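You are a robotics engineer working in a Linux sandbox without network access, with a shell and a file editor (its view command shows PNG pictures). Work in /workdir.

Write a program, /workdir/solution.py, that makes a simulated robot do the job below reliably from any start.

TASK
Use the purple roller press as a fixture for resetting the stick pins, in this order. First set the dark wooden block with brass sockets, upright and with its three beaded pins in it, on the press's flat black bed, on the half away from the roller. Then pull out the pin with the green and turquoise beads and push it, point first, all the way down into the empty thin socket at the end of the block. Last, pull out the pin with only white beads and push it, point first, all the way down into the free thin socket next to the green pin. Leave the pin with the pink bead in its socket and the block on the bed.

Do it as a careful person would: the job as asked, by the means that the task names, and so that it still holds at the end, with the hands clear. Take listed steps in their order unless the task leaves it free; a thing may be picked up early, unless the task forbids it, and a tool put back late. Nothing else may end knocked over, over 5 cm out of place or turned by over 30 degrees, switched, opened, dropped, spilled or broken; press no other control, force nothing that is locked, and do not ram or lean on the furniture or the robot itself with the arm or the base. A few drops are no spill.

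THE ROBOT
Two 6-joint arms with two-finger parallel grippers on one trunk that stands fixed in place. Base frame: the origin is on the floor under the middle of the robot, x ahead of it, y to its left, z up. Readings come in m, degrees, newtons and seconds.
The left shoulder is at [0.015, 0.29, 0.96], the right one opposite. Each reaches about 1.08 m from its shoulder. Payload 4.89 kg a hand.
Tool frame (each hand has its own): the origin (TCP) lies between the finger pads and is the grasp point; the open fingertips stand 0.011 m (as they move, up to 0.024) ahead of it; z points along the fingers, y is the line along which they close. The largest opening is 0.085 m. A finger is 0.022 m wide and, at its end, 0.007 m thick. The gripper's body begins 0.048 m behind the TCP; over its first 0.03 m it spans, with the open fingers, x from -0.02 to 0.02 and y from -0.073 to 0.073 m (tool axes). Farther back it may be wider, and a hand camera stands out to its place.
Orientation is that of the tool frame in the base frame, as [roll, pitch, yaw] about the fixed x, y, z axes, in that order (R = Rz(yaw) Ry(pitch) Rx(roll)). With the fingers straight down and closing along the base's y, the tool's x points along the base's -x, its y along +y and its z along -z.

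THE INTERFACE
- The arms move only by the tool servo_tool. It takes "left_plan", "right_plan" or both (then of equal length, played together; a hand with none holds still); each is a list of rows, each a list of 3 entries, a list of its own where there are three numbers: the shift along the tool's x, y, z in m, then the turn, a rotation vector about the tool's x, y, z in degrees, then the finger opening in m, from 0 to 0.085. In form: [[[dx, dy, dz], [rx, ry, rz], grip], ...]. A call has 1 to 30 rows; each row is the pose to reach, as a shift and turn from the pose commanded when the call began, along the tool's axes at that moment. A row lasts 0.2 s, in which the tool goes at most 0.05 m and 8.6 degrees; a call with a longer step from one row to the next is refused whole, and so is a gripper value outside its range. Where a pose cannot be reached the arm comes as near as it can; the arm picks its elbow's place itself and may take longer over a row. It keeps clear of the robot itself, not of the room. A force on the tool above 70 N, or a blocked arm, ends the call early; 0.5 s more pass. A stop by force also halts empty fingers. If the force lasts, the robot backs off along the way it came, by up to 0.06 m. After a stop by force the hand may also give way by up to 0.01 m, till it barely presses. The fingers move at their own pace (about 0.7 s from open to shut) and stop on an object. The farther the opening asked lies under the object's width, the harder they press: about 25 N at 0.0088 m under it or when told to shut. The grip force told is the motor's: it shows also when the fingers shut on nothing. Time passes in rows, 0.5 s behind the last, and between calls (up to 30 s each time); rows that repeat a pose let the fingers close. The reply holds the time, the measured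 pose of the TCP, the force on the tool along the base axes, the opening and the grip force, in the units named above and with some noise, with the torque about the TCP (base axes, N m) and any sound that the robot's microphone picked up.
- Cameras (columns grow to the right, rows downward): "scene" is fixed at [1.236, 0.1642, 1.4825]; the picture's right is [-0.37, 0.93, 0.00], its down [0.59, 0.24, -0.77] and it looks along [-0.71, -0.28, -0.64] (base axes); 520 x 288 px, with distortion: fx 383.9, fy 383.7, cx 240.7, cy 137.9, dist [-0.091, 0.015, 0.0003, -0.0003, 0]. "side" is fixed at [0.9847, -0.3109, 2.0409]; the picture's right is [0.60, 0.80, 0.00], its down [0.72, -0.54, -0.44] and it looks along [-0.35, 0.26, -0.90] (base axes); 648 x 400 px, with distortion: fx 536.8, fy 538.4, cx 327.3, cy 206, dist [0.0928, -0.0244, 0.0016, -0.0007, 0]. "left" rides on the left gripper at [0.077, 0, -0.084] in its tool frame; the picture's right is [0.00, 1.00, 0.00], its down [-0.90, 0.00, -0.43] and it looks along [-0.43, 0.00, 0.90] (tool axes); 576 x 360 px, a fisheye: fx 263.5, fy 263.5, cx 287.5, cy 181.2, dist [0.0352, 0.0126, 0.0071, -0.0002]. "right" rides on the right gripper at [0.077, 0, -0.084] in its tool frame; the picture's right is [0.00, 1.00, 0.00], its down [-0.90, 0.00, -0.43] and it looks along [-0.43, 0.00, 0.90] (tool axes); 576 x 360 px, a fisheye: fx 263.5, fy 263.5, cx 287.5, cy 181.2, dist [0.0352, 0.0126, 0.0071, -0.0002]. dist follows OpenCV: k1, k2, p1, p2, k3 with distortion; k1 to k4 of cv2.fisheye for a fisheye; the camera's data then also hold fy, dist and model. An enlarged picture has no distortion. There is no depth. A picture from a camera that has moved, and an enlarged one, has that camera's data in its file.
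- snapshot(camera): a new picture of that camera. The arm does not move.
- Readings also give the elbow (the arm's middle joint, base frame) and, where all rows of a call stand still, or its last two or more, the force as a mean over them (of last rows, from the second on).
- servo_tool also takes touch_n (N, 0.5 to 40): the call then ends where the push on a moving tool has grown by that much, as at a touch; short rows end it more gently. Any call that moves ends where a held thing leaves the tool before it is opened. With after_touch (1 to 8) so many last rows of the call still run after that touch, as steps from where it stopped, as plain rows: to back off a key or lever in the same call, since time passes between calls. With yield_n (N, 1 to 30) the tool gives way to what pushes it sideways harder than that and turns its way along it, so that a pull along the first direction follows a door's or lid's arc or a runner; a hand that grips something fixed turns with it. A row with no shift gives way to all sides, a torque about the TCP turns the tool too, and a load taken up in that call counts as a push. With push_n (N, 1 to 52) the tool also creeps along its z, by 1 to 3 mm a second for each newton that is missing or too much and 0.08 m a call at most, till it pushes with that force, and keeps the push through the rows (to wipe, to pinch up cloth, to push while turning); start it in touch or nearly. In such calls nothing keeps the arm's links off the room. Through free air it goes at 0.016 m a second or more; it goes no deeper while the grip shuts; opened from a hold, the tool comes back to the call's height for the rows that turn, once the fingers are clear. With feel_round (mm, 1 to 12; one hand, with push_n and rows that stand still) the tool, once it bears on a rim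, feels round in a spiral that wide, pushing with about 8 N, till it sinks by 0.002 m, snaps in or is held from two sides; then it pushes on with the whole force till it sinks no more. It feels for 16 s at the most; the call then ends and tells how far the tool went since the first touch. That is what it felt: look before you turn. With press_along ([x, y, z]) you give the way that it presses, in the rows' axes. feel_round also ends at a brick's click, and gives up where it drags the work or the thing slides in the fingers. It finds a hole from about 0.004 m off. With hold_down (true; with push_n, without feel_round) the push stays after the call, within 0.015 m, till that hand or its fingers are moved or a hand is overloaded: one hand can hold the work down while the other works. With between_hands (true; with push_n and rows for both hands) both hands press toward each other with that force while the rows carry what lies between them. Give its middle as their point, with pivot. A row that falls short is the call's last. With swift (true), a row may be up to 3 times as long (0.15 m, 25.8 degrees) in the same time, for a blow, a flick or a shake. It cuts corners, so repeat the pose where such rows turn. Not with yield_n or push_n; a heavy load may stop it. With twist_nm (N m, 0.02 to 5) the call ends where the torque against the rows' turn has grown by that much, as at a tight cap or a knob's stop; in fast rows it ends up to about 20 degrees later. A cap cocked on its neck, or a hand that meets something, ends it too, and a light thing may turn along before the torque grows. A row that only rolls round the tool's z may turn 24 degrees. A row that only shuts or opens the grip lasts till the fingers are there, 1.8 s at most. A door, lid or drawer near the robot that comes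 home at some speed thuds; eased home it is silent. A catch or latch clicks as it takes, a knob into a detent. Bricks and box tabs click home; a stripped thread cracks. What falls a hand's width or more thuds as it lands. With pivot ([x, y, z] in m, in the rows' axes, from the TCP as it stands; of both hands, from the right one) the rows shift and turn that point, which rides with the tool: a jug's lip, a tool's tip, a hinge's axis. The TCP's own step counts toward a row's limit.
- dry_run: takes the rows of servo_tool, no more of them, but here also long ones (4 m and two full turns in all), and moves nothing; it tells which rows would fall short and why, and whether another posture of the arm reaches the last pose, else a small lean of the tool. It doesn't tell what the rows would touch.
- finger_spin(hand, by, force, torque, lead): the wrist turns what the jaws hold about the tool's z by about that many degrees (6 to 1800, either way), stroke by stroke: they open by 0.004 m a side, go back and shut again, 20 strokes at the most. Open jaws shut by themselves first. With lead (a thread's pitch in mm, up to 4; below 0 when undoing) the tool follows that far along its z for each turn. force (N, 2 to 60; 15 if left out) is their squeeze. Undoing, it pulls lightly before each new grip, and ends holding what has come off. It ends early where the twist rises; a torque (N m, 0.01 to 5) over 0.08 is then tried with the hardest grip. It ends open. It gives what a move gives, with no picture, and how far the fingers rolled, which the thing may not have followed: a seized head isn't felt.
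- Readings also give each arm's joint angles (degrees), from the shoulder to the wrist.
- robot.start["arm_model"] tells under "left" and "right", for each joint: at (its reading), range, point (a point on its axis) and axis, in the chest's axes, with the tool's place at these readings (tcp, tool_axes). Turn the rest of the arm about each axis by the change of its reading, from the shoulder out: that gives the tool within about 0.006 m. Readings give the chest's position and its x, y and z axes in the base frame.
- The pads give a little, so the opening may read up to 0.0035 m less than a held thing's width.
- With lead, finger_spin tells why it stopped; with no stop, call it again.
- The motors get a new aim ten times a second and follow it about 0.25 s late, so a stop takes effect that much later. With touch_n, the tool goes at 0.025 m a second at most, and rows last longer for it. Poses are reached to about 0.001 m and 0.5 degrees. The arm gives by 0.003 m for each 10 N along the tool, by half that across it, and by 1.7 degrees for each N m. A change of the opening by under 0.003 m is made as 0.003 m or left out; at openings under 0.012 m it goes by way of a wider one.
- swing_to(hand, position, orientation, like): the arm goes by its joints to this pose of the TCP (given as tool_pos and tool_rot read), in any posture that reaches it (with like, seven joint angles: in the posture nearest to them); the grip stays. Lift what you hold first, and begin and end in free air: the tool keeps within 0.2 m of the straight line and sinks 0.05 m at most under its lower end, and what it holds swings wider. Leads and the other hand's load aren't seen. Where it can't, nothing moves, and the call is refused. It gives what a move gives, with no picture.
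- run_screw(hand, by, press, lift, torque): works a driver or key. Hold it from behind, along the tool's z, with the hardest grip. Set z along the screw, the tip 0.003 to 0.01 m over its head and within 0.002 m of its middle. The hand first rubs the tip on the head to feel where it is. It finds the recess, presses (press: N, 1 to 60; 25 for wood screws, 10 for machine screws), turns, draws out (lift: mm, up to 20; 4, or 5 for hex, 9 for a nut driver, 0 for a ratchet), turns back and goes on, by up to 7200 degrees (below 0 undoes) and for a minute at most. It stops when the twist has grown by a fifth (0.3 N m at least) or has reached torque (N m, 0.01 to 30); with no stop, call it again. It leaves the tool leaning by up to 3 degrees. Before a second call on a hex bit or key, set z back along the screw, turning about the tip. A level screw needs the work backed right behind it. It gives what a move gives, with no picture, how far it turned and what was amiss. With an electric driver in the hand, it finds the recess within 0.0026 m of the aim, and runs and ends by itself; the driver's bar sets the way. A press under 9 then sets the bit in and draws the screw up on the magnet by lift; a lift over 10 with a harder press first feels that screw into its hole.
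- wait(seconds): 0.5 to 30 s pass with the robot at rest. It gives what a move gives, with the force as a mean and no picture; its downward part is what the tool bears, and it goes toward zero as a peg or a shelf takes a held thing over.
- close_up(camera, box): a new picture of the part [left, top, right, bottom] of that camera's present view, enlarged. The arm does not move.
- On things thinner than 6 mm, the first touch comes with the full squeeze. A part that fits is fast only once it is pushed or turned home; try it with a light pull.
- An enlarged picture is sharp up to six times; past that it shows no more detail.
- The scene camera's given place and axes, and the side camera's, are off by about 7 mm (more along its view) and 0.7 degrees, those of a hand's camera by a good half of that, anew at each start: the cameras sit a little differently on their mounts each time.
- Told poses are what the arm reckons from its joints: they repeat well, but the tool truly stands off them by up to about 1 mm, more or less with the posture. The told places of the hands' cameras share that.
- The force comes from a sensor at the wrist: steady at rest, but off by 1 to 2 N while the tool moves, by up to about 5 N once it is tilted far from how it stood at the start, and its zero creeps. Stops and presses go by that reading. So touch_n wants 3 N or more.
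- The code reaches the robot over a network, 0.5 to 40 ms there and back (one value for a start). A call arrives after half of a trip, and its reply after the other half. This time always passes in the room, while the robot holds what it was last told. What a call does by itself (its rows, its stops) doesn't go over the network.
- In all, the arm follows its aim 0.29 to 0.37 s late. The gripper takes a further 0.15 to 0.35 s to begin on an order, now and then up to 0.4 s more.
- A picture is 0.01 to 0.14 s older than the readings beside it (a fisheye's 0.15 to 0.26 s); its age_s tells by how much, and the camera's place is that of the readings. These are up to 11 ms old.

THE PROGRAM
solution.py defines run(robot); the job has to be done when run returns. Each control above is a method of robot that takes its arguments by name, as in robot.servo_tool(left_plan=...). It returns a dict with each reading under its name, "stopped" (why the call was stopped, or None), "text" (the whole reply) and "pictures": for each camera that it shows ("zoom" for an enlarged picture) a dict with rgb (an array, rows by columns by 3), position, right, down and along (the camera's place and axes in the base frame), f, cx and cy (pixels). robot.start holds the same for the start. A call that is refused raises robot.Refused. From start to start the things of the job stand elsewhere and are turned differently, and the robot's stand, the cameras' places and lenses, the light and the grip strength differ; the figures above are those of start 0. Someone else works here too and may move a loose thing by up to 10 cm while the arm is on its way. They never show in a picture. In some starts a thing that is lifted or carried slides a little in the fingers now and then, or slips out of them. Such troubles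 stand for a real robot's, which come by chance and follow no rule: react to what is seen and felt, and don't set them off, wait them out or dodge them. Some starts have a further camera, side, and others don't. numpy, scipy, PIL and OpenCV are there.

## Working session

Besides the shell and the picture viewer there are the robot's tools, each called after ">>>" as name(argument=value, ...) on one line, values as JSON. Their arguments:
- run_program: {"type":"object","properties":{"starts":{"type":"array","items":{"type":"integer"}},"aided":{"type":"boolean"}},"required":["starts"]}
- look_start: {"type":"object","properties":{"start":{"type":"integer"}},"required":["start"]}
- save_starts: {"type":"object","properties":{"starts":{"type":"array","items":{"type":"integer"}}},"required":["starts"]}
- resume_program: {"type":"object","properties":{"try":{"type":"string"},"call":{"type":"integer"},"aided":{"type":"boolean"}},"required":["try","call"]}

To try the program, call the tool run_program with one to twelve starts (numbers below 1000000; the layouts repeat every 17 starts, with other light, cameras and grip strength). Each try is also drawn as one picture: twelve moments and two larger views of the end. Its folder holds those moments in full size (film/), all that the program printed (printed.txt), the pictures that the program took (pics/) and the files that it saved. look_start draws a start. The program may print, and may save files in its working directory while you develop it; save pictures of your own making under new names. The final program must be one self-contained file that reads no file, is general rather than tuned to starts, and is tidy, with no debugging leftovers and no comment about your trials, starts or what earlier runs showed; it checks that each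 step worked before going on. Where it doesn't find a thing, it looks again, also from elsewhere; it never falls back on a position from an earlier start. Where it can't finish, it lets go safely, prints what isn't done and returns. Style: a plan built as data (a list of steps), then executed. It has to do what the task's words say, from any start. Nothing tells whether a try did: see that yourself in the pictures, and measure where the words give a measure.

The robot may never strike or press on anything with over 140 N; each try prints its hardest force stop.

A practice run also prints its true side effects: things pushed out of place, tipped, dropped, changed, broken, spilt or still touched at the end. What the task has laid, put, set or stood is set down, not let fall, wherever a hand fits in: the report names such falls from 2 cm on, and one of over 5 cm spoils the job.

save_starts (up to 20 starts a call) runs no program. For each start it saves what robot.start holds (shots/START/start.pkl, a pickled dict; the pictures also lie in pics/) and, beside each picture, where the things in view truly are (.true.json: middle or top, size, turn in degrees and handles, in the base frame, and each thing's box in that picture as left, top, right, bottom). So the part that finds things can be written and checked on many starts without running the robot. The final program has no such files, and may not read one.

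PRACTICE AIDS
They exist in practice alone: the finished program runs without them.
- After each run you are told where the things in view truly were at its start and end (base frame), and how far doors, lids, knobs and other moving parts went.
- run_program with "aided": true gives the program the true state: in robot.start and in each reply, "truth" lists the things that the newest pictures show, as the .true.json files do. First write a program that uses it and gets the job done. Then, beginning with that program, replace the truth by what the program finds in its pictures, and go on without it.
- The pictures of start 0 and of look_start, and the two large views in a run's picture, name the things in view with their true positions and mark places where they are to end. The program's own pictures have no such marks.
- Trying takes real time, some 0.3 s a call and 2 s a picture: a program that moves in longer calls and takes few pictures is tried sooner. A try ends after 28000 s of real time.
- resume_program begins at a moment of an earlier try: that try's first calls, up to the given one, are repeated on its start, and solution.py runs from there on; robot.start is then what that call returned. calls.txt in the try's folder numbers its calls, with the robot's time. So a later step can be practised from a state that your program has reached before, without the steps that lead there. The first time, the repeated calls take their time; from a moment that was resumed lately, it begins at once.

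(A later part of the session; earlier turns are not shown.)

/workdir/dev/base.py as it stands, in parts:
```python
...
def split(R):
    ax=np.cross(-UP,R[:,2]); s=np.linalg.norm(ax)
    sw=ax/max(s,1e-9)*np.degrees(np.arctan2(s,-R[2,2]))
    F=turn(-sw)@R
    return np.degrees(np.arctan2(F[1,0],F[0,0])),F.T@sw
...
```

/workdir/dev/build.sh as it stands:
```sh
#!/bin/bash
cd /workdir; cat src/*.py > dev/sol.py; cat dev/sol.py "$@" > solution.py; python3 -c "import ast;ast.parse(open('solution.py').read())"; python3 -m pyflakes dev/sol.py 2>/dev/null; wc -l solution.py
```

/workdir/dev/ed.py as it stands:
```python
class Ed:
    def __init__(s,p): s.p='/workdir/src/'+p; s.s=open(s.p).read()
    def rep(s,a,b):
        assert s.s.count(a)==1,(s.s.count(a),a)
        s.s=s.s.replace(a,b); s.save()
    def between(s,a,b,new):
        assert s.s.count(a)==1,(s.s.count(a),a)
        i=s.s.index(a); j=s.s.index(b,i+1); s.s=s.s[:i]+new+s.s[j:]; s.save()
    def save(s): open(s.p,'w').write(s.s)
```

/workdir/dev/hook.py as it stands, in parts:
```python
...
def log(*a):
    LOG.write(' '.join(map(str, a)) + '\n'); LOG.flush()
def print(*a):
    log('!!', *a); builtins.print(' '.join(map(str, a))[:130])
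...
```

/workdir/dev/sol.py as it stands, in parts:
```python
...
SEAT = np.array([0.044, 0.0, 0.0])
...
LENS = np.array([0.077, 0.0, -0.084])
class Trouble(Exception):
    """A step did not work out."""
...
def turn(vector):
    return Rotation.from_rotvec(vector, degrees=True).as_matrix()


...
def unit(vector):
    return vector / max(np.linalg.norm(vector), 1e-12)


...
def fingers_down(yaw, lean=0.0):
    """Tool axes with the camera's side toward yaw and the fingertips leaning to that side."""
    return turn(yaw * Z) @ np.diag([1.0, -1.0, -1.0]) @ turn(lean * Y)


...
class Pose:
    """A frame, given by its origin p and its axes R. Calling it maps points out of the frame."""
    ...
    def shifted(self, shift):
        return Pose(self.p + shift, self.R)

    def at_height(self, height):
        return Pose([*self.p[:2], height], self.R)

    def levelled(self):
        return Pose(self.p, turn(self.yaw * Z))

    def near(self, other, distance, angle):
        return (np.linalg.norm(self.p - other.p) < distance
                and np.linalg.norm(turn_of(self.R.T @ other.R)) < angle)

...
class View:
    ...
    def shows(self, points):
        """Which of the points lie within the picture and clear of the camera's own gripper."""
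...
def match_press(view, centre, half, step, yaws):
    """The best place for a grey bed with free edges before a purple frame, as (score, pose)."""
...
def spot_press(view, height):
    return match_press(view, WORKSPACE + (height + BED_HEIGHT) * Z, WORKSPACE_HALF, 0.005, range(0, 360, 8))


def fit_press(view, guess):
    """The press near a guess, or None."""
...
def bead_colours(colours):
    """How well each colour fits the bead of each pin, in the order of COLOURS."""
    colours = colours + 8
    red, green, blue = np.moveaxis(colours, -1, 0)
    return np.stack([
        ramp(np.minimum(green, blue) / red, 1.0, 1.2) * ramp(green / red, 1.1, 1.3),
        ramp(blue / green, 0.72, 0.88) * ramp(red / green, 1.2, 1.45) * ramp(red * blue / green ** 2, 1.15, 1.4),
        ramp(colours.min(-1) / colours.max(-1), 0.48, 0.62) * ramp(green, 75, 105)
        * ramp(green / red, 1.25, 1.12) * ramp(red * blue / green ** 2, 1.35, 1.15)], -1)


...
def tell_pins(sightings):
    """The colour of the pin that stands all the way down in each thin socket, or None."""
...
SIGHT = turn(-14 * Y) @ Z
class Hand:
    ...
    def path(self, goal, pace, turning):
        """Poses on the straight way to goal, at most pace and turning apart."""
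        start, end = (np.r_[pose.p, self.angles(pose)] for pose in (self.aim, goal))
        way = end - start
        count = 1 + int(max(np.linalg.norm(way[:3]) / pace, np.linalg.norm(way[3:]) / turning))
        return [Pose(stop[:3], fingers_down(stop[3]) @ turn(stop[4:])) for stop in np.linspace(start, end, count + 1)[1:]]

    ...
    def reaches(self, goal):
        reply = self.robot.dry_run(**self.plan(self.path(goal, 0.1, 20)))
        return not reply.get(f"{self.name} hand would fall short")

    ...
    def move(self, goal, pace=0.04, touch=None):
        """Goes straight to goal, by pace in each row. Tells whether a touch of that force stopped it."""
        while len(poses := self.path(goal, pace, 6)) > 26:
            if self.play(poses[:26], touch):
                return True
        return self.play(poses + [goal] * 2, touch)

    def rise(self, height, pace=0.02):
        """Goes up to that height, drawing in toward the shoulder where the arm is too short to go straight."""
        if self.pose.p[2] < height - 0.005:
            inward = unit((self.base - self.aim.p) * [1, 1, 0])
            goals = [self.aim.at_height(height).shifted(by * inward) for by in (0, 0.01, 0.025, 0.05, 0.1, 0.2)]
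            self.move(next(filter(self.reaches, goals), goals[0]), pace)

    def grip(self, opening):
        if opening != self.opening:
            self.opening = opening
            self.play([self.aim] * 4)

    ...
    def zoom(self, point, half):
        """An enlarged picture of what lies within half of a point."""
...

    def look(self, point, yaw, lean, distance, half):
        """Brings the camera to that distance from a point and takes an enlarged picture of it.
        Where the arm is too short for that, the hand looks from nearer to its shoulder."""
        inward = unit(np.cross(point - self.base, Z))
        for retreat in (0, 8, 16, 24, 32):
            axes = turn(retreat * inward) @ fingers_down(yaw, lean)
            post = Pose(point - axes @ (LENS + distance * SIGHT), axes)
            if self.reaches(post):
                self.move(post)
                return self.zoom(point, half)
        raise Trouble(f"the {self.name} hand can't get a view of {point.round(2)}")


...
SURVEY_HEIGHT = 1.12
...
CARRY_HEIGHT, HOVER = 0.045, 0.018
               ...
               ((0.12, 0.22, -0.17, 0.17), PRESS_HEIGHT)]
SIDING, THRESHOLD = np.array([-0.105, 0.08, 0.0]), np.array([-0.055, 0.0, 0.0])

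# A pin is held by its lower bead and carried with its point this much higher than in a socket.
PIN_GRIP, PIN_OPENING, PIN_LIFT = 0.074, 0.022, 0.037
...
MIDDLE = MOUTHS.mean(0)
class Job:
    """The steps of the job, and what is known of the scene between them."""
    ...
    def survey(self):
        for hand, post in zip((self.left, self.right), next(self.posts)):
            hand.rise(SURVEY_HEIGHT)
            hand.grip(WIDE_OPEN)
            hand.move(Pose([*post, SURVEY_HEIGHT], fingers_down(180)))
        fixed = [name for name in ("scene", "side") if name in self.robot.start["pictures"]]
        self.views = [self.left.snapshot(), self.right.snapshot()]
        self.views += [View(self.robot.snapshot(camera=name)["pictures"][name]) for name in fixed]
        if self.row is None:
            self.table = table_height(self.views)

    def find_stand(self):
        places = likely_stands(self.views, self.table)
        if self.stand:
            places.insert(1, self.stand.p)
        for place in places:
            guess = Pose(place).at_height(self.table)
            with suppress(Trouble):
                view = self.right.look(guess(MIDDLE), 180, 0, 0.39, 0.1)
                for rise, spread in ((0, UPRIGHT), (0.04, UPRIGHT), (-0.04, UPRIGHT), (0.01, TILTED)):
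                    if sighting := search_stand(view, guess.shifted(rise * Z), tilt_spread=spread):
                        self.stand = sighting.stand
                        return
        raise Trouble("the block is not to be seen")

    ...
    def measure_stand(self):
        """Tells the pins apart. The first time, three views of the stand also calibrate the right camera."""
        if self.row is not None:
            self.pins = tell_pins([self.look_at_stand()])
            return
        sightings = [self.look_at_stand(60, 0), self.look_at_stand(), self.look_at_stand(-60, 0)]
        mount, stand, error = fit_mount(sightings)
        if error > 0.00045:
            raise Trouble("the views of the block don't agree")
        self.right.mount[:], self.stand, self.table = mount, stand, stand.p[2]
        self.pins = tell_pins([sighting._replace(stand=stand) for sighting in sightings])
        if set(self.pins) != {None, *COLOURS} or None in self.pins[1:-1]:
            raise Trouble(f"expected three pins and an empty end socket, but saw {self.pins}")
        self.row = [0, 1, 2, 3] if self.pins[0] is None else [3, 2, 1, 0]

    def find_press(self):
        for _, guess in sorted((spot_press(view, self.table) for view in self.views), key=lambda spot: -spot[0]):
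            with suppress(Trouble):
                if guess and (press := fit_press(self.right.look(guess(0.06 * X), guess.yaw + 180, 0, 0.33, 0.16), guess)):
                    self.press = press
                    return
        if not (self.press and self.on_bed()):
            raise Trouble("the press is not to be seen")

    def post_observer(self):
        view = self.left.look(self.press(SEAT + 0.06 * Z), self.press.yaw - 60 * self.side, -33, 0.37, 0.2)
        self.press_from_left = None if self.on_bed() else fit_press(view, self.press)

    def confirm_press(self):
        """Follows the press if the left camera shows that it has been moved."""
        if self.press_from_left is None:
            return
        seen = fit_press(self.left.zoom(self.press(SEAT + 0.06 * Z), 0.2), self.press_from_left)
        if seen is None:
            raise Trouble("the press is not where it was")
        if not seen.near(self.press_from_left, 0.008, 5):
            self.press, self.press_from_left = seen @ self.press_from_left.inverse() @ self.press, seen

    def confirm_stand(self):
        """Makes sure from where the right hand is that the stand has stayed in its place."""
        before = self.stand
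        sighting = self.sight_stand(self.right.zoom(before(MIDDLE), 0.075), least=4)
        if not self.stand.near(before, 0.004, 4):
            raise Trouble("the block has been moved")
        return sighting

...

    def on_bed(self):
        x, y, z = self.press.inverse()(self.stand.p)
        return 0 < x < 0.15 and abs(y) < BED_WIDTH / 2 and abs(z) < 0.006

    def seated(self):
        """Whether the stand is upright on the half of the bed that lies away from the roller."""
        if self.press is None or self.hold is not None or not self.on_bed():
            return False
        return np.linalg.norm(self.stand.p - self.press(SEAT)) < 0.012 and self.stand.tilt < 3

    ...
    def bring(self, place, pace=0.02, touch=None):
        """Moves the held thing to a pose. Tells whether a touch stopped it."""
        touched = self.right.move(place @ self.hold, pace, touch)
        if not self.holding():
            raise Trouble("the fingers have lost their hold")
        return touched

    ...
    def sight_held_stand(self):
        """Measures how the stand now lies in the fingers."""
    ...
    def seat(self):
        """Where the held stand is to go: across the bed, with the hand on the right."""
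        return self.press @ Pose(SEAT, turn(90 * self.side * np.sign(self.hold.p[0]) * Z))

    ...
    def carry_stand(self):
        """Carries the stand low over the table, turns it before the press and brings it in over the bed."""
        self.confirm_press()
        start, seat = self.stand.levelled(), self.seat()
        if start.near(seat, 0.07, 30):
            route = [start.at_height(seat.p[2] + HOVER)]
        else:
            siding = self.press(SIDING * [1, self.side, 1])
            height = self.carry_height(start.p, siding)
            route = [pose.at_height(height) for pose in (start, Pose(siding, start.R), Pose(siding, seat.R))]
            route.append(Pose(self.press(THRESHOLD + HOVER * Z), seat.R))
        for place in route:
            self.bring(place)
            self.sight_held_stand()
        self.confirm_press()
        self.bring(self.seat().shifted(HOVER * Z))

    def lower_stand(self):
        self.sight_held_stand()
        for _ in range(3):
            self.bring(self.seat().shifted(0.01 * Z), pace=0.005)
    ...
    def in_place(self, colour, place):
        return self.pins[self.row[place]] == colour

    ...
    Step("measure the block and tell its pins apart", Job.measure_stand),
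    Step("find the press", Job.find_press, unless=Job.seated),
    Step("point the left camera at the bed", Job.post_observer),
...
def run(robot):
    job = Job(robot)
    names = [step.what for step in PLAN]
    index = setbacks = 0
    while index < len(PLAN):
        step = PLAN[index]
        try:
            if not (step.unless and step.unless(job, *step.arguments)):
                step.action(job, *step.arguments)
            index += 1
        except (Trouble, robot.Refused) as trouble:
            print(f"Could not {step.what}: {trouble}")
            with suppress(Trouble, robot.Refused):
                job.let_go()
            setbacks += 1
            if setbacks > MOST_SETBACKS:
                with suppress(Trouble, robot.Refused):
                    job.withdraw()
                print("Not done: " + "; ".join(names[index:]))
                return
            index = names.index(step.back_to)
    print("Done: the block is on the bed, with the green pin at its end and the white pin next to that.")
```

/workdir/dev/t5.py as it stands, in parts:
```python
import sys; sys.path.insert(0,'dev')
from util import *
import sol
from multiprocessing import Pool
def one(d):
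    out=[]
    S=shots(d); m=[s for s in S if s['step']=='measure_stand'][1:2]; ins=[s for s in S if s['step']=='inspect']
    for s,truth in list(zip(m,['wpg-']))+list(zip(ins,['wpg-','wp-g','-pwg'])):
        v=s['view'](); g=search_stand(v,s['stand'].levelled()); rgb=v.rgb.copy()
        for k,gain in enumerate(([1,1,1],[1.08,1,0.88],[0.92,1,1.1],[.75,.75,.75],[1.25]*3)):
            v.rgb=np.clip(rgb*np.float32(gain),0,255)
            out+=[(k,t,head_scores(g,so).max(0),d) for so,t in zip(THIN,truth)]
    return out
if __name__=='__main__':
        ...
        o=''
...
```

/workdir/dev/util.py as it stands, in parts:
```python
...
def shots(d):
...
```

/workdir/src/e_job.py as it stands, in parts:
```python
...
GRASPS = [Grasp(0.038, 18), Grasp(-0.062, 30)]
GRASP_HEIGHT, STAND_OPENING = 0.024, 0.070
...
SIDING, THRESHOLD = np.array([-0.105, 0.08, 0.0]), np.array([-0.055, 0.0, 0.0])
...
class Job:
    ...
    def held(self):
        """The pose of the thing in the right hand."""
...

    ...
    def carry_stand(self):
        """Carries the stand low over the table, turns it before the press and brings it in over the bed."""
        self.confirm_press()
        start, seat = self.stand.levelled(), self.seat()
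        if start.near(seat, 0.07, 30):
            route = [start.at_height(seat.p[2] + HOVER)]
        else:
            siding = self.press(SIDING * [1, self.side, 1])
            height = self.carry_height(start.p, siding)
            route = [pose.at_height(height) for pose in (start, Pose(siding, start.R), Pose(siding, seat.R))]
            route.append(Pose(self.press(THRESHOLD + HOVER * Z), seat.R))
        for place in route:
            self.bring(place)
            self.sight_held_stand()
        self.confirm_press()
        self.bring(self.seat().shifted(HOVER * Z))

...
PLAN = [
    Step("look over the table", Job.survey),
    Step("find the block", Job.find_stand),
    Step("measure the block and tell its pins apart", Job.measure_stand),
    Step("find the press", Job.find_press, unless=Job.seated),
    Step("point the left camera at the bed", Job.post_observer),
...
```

```bash
cd /workdir && sed -i 's|ramp(red / green, 1.2, 1.45)|ramp(red / green, 1.1, 1.25)|' src/c_pins.py && cat src/*.py > dev/sol.py && python3 dev/t5.py; for d in runs/009* runs/010*; do n=${d##*start}; echo -n "$n($((n%17))) "; grep -m1 fit_mount $d/log.txt | sed 's/.*P\[//; s/\] t.*//; s/t0.0.*//' | tr '\n' ' '; grep -m1 likely $d/log.txt | cut -c20-38; done
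```

```text
0 g: min 0.83 margin 0.60 | p: min 0.83 margin 0.68 | w: min 0.65 margin 0.65 | empty max 0.00
1 g: min 0.63 margin 0.53 | p: min 0.82 margin 0.68 | w: min 0.60 margin 0.60 | empty max 0.00
2 g: min 0.57 margin 0.57 | p: min 0.78 margin 0.69 | w: min 0.65 margin 0.65 | empty max 0.09
3 g: min 0.83 margin 0.62 | p: min 0.82 margin 0.69 | w: min 0.66 margin 0.66 | empty max 0.00
4 g: min 0.83 margin 0.61 | p: min 0.54 margin 0.29 | w: min 0.48 margin 0.48 | empty max 0.02
205(1)  0.7826 -0.3187  0.7607] y-150.5  ([ 0.7811 -0.3143  
206(2)  0.917  -0.2529  0.761 ] y136.9  ([ 0.9133 -0.2565  
207(3)  0.7662 -0.1203  0.7595] y-109.9  ([ 0.7664 -0.116   
208(4)  0.7081 -0.1723  0.7603] y76.2  ([ 0.7023 -0.1709  
209(5)  0.8108 -0.2551  0.7605] y-21.2  ([ 0.8071 -0.2665  
210(6)  0.8795 -0.2576  0.7607] y99.5  ([ 0.8726 -0.2655  
211(7) 0.6957 0.0039 0.7595] y-122.3  ([ 0.6961 -0.0093  
212(8)  0.7365 -0.2133  0.7598] y95.2  ([ 0.7457 -0.2064  
213(9)  0.6739 -0.1523  0.7611] y144.4  ([ 0.6742 -0.1447  
214(10)  0.8369 -0.187   0.7608] y151.9  ([ 0.8427 -0.1782  
215(11)  0.8253 -0.2793  0.7602] y-34.1  ([ 0.8181 -0.2937  
216(12)  0.7544 -0.1935  0.7611] y-54.9  ([ 0.7468 -0.1912  
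217(13)  0.7776 -0.1396  0.7597] y145.9  ([ 0.7756 -0.1344  
218(14)  0.7512 -0.2495  0.7598] y105.6  ([ 0.7554 -0.237   
219(15)  0.6653 -0.1008  0.76  ] y-28.9  ([ 0.6602 -0.1047  
220(16)  0.8027 -0.256   0.7605] y107.7  ([ 0.8028 -0.2549  
222(1)  0.7818 -0.3189  0.7598] y-151.2  ([ 0.7955 -0.2977  
226(5)  0.8114 -0.254   0.7599] y-21.1  ([ 0.8173 -0.2535  
```

```bash
cd /workdir && cat > dev/depth.py <<'EOF'
import sys,re,glob,numpy as np
for d in sorted(sum((glob.glob('runs/'+a+'*') for a in sys.argv[1:]),[])):
    step=None;o=d[5:]+' ';z0=None
    for l in open(d+'/log.txt'):
        if l.startswith('=='): step=l.split()[1]; z0=None if step=='pull_pin' else z0
        m=re.match(r'  #\d+ [\d.]+ r \[.*?, .*?, (.*?)\].*F \[.*, (.*?)\] gap ([\d.]+) (.*)',l)
        if m:
            if step=='pull_pin' and float(m[3])<0.012 and z0 is None: z0=float(m[1]); g0=m[3]
            if step=='insert_pin' and m[4]: o+=f' {1000*(float(m[1])-z0):+.1f}mm gap {g0[4:]}->{m[3][4:]};'
    print(o)
EOF
python3 dev/depth.py 008 009 010; grep -v "head\|close_up" runs/010_start222/log.txt | awk '/== carry/{f=1} /== inspect/{f=0} f' | cut -c1-130
```

```text
008_start0  -0.2mm gap 87->91; +0.2mm gap 87->84;
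009_start205 
009_start206  -0.2mm gap 92->92; -0.6mm gap 89->92;
009_start207  +0.0mm gap 92->92; +0.0mm gap 88->88;
009_start208  -0.5mm gap 92->85; -0.4mm gap 87->87;
009_start209 
009_start210  -0.4mm gap 92->88; +0.2mm gap 92->88;
009_start211  -0.2mm gap 92->92; -0.3mm gap 89->89;
009_start212  +0.0mm gap 92->92; -0.3mm gap 92->92;
009_start213  -0.5mm gap 92->89; +0.1mm gap 92->89;
009_start214  -0.1mm gap 92->92; -0.4mm gap 92->92;
010_start215  +0.2mm gap 92->84; -0.2mm gap 92->89;
010_start216  +0.1mm gap 92->92; -0.1mm gap 92->92;
010_start217  -0.2mm gap 91->87; -0.2mm gap 87->87;
010_start218  +0.1mm gap 94->86; -0.1mm gap 94->94;
010_start219  -0.3mm gap 91->91; +0.1mm gap 91->91;
010_start220  -0.2mm gap 92->88; +0.0mm gap 92->92;
010_start222  -0.3mm gap 88->83; -0.5mm gap 92->92;
010_start226  -0.2mm gap 91->87; -0.8mm gap 91->91;
== carry_stand ()
     fit_press P[0.6067 0.0891 0.8118] y45.1 t0.0 1.3s
  #42 67.6 r [0.7487, -0.3384, 0.8287] [-180.0, -17.8, 28.8] F [0.6, 1.7, -1.7] gap 0.052 
     fit_stand S[0, 1, 2, 4, 5] P[ 0.7823 -0.3191  0.8048] y-151.1 t0.4 0.1s
  #44 72.2 r [0.5587, -0.0672, 0.8276] [179.6, -17.8, 28.8] F [0.6, 1.3, -0.8] gap 0.052 
     fit_stand S[0, 1, 2, 4, 5] P[ 0.592  -0.0492  0.8005] y-151.5 t4.6 0.1s
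  #46 77.1 r [0.6202, -0.0761, 0.8278] [180.0, -22.2, 135.4] F [-1.0, -0.8, -1.5] gap 0.052 
     fit_stand S[0, 1, 2, 4, 5, 6] P[ 0.5906 -0.0472  0.8019] y-44.8 t1.8 0.2s
  #48 79.4 r [0.6001, 0.0147, 0.8537] [179.9, -23.9, 135.4] F [-1.3, -1.4, -1.6] gap 0.052 
     fit_stand S[0, 1, 2, 4, 5, 6] P[0.5705 0.0436 0.8288] y-44.8 t0.5 0.2s
     fit_press P[0.6067 0.0891 0.8118] y45.0 t0.0 1.1s
  #51 82.7 r [0.6693, 0.0852, 0.8541] [179.8, -24.1, 135.5] F [-1.4, -1.0, -1.2] gap 0.052 
== lower_stand ()
     fit_stand S[0, 1, 2, 4, 5, 6] P[0.6398 0.1147 0.8297] y-44.8 t0.5 0.2s
  #53 84.5 r [0.6696, 0.0853, 0.8455] [-179.8, -24.4, 135.3] F [-1.2, -1.0, -0.9] gap 0.052 
  #54 87.0 r [0.6695, 0.0847, 0.836] [180.0, -24.7, 135.4] F [-1.2, -1.0, 0.7] gap 0.052 stopped in row 10 (right hand): the force
     fit_stand S[0, 1, 2, 4, 5, 6] P[0.6399 0.1139 0.8121] y-44.8 t0.2 0.2s
  #56 89.1 r [0.6695, 0.0847, 0.836] [-179.6, -24.3, 135.3] F [-1.3, -1.2, 0.4] gap 0.0704 
  #58 91.4 r [0.6694, 0.0848, 0.8856] [-179.6, -24.3, 135.3] F [-1.2, -1.3, -0.5] gap 0.0704 
  #60 93.5 r [0.6692, 0.0851, 0.9858] [-179.6, -24.3, 135.3] F [-1.2, -1.5, -0.2] gap 0.0704 
```

```bash
cd /workdir/dev && python3 - <<'EOF'
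from ed import Ed
e=Ed('e_job.py')
e.rep("view = self.right.look(guess(MIDDLE), 180, 0, 0.39, 0.1)","view = self.right.look(guess(MIDDLE), 180, 0, SURVEY_HEIGHT + 0.03 - self.table, 0.1)")
e.between("    def find_press","    def confirm_stand",'''    def find_press(self):
        spots = sorted((spot_press(view, self.table) for view in self.views), key=lambda spot: -spot[0])
        for guess in filter(None, (guess for _, guess in spots)):
            with suppress(Trouble):
                if press := fit_press(self.right.look(guess(0.06 * X), guess.yaw + 180, 0, 0.33, 0.16), guess):
                    self.press = press
                    return
        raise Trouble("the press is not to be seen")

    def post_observer(self):
        self.left.look(self.press(OVER_SEAT), self.press.yaw - 60 * self.side, -33, 0.37)

    def watch_press(self):
        """Notes where the left camera sees the press, so that a later shift of it shows."""
        self.press_from_left = fit_press(self.left.zoom(self.press(OVER_SEAT), 0.2), self.press)
        if not (self.press_from_left and self.press_from_left.near(self.press, 0.03, 8)):
            raise Trouble("the press is not where it was")

    def confirm_press(self):
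        """Makes sure that the press has stayed in its place, unless the stand hides its bed."""
        if np.linalg.norm(self.stand.p - self.press(SEAT)) > AT_SEAT:
            seen = fit_press(self.left.zoom(self.press(OVER_SEAT), 0.2), self.press_from_left or self.press)
            if not (seen and seen.near(self.press, 0.03, 8) and seen.near(self.press_from_left or seen, 0.007, 5)):
                raise Trouble("the press has been moved")
            self.press_from_left = self.press_from_left or seen

''')
e.between("    def post_observer","    def confirm_press",'''    def post_observer(self):
        self.left.face(self.press(OVER_SEAT), self.press.yaw - 60 * self.side, -33, 0.37)
        self.press_from_left = None
        self.confirm_press()

''')
e.rep("SIDING, THRESHOLD = np.array([-0.105, 0.08, 0.0]), np.array([-0.055, 0.0, 0.0])\n","SIDING, THRESHOLD = np.array([-0.105, 0.08, 0.0]), np.array([-0.055, 0.0, 0.0])\nOVER_SEAT, AT_SEAT = SEAT + 0.06 * Z, 0.07\n")
e.rep("start.near(seat, 0.07, 30)","start.near(seat, AT_SEAT, 30)")
e.rep("self.press(SEAT)) < 0.012","self.press(SEAT)) < 0.008")
e.rep('''    def on_bed(self):
        x, y, z''','''    def on_bed(self):
        if self.press is None:
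            return False
        x, y, z''')
e.rep("        if self.press is None or self.hold is not None or not self.on_bed():","        if self.hold is not None or not self.on_bed():")
e.rep('Job.find_press, unless=Job.seated','Job.find_press, unless=Job.on_bed')
e.rep("tell_pins([sighting._replace(stand=stand) for sighting in sightings])","tell_pins([sightings[1]._replace(stand=stand)])")
e.rep('''        self.confirm_press()
        start, seat''','''        start, seat''')
e.rep('''        for place in route:
            self.bring(place)
            self.sight_held_stand()
        self.confirm_press()
        self.bring(self.seat().shifted(HOVER * Z))

    def lower_stand(self):
        self.sight_held_stand()
''','''        for place in route + [seat.shifted(HOVER * Z)]:
            self.confirm_press()
            self.bring(place)
            self.sight_held_stand()

    def lower_stand(self):
''')
e.rep('''            hand.rise(SURVEY_HEIGHT)


# ---''','''            hand.rise(SURVEY_HEIGHT)

    def unfinished(self):
        """The parts of the job that have not been seen to be done."""
        parts = {"the block on the free half of the bed": self.seated(),
                 "the green pin in the end socket": self.in_place("green", 0),
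                 "the white pin next to the green one": self.in_place("white", 1),
                 "the pink pin in its own socket": self.in_place("pink", 2)}
        return [part for part, done in parts.items() if not done]


# ---''')
e.rep("        return self.pins[self.row[place]] == colour","        return self.row is not None and self.pins[self.row[place]] == colour")
e.rep('''print("Not done: " + "; ".join(names[index:]))''','''print("Not done: " + "; ".join(job.unfinished() or [step.what]))''')
e=Ed('d_hand.py')
e.between("    def look(self","\n\n\n",'''    def face(self, point, yaw, lean, distance):
        """Brings the camera to that distance from a point, from nearer to the shoulder if the arm is too short."""
        inward = unit(np.cross(point - self.base, Z))
        for retreat in (0, 8, 16, 24, 32):
            axes = turn(retreat * inward) @ fingers_down(yaw, lean)
            post = Pose(point - axes @ (LENS + distance * SIGHT), axes)
            if self.reaches(post):
                self.move(post)
                return
        raise Trouble(f"the {self.name} hand can't get a view of {point.round(2)}")

    def look(self, point, yaw, lean, distance, half):
        self.face(point, yaw, lean, distance)
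        return self.zoom(point, half)''')
EOF
cd ..; cat > dev/t6.py <<'EOF'
import sys; sys.path.insert(0,'dev')
from util import *
for d in sorted(glob.glob('runs/010*')):
    o=d[5:]
    for s in shots(d):
        if s['step'] in('post_observer','carry_stand','find_press') and s['tool'][0][2]>1.0:
            press=[x for x in shots(d) if x['press']][0]['press']; v=s['view'](); sc=[]
            for half, step, spread in ((0.33, 0.004, 36), (0.2, 0.002, 5), (0.18, 0.001, 1.5)):
                score, press = match_press(v, press.p, half, step, press.yaw + np.linspace(-spread, spread, 11)); sc.append(score)
            o+=f' | {min(sc):.2f} {(press.p[:2]*1000).round()}'
    print(o)
EOF
cat src/*.py > dev/sol.py; python3 dev/t6.py
```

```text
010_start215 | 0.50 [644.  47.] | 0.46 [638.  49.] | 0.46 [638.  49.] | 0.46 [639.  48.]
010_start216 | 0.49 [645.  47.] | 0.46 [644.  57.] | 0.46 [644.  57.] | 0.48 [644.  57.]
010_start217 | 0.48 [609. 151.] | 0.48 [612. 152.] | 0.48 [613. 153.] | 0.49 [612. 152.]
010_start218 | 0.49 [643.  47.] | 0.50 [645.  48.] | 0.50 [645.  48.] | 0.49 [645.  48.]
010_start219 | 0.46 [609. 153.] | 0.43 [614. 156.] | 0.45 [613. 156.] | 0.46 [613. 156.]
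010_start220 | 0.48 [644. 117.] | 0.33 [644. 128.] | 0.36 [643. 128.] | 0.44 [643. 128.]
010_start222 | 0.48 [609.  83.] | 0.49 [607.  89.] | 0.48 [607.  89.] | 0.50 [607.  89.]
010_start226 | 0.46 [645.  48.] | 0.49 [642.  53.] | 0.49 [642.  53.] | 0.51 [642.  53.]
```

```bash
cd /workdir/dev && python3 - <<'EOF'
from ed import Ed
e=Ed('e_job.py')
e.between("    def confirm_press","    def confirm_stand",'''    def confirm_press(self):
        """Makes sure with the left camera that the press has stayed in its place, unless the stand hides its bed."""
        if np.linalg.norm(self.stand.p - self.press(SEAT)) < AT_SEAT:
            return
        before, play = (self.press_from_left, 0.007) if self.press_from_left else (self.press, 0.03)
        self.press_from_left = fit_press(self.left.zoom(self.press(OVER_SEAT), 0.2), before)
        if not (self.press_from_left and self.press_from_left.near(before, play, 6)):
            raise Trouble("the press is not where it was")

''')
e.rep('''        start, seat =''','''        self.confirm_press()
        start, seat =''')
e.rep('''        for place in route + [seat.shifted(HOVER * Z)]:
            self.confirm_press()
            self.bring(place)
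            self.sight_held_stand()
''','''        for place in route:
            self.bring(place)
            self.sight_held_stand()
        self.confirm_press()
        self.bring(seat.shifted(HOVER * Z))
        self.sight_held_stand()
''')
EOF
cat > scen.py <<'EOF'

# ---- staged mishaps, chosen by layout
LAYOUTS = {0:(.691,-.097),1:(.782,-.319),2:(.918,-.253),3:(.767,-.121),4:(.709,-.172),5:(.811,-.255),6:(.879,-.258),7:(.695,.004),8:(.736,-.214),9:(.674,-.152),10:(.837,-.187),11:(.825,-.28),12:(.753,-.194),13:(.777,-.139),14:(.752,-.249),15:(.665,-.101),16:(.803,-.255)}
STATE = {}
def drop(job):
    job.right.grip(STAND_OPENING if job.source is None else 0.02)
    job.width = 1
    raise Trouble('staged drop')
def lift_to(job, local, twist=0):
    seat = job.seat()
    job.bring(job.stand.levelled().at_height(seat.p[2] + HOVER)); job.bring(Pose(job.press(SIDING * [1, -1, 1] + HOVER * Z), job.stand.R))
    job.bring(Pose(job.press(SIDING * [1, -1, 1] + HOVER * Z), seat.R)); job.bring(Pose(job.press(np.r_[local, HOVER]), turn(twist * Z) @ seat.R))
def shift_stand(job, d, a): job.stand = Pose(job.stand.p + np.r_[d, 0], turn(a * Z) @ job.stand.R)
def shift_press(job, d):
    job.press = job.press.shifted(np.r_[d, 0]); job.press_from_left = job.press_from_left.shifted(np.r_[d, 0])
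def other(job): GRASPS.reverse()
def bias(job, d):
    orig = job.bring
    def bring(place, pace=0.02, touch=None):
        if touch == 3.5:
            del job.bring; orig(job.held().shifted(np.r_[d, 0])); place = place.shifted(np.r_[d, 0])
        return orig(place, pace, touch)
    job.bring = bring
def drop_pin(job, local):
    job.bring(job.held().shifted(job.stand.R @ np.r_[0, local[1], 0])); job.bring(job.held().shifted(job.stand.R @ np.r_[local[0], 0, 0])); drop(job)
SCEN = {
 1: [('grasp the block', other)],
 2: [('grasp the block', lambda j: shift_stand(j, [-0.05, 0.03], 15)), ('carry the block to the press', lambda j: shift_press(j, [0.03, -0.04]))],
 3: [('carry the block to the press', lambda j: (lift_to(j, [0.015, 0.01], 8), drop(j)))],
 4: [('carry the block to the press', lambda j: (lift_to(j, [-0.012, 0.0]), drop(j)))],
 5: [('push the green pin into the end socket', lambda j: bias(j, [0.0025, 0])), ('push the white pin into the socket next to it', lambda j: bias(j, [-0.004, 0.004]))],
 6: [('carry the block to the press', lambda j: (lift_to(j, [-0.04, 0.0]), drop(j)))],
 7: [('push the green pin into the end socket', lambda j: drop_pin(j, [0.015, -0.018]))],
}
def staged(step):
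    def g(job, *a):
        if job.row is not None and 'todo' not in STATE:
            STATE['todo'] = dict(SCEN.get(min(LAYOUTS, key=lambda k: np.linalg.norm(job.stand.p[:2] - LAYOUTS[k])), []))
        f = STATE.get('todo', {}).pop(step.what, None)
        if f: log('== STAGED', step.what); f(job)
        return step.action(job, *a)
    return step._replace(action=g)
PLAN[:] = [staged(s) for s in PLAN]
EOF
cd ..; dev/build.sh dev/hook.py dev/scen.py
```

```text
1152 solution.py
```

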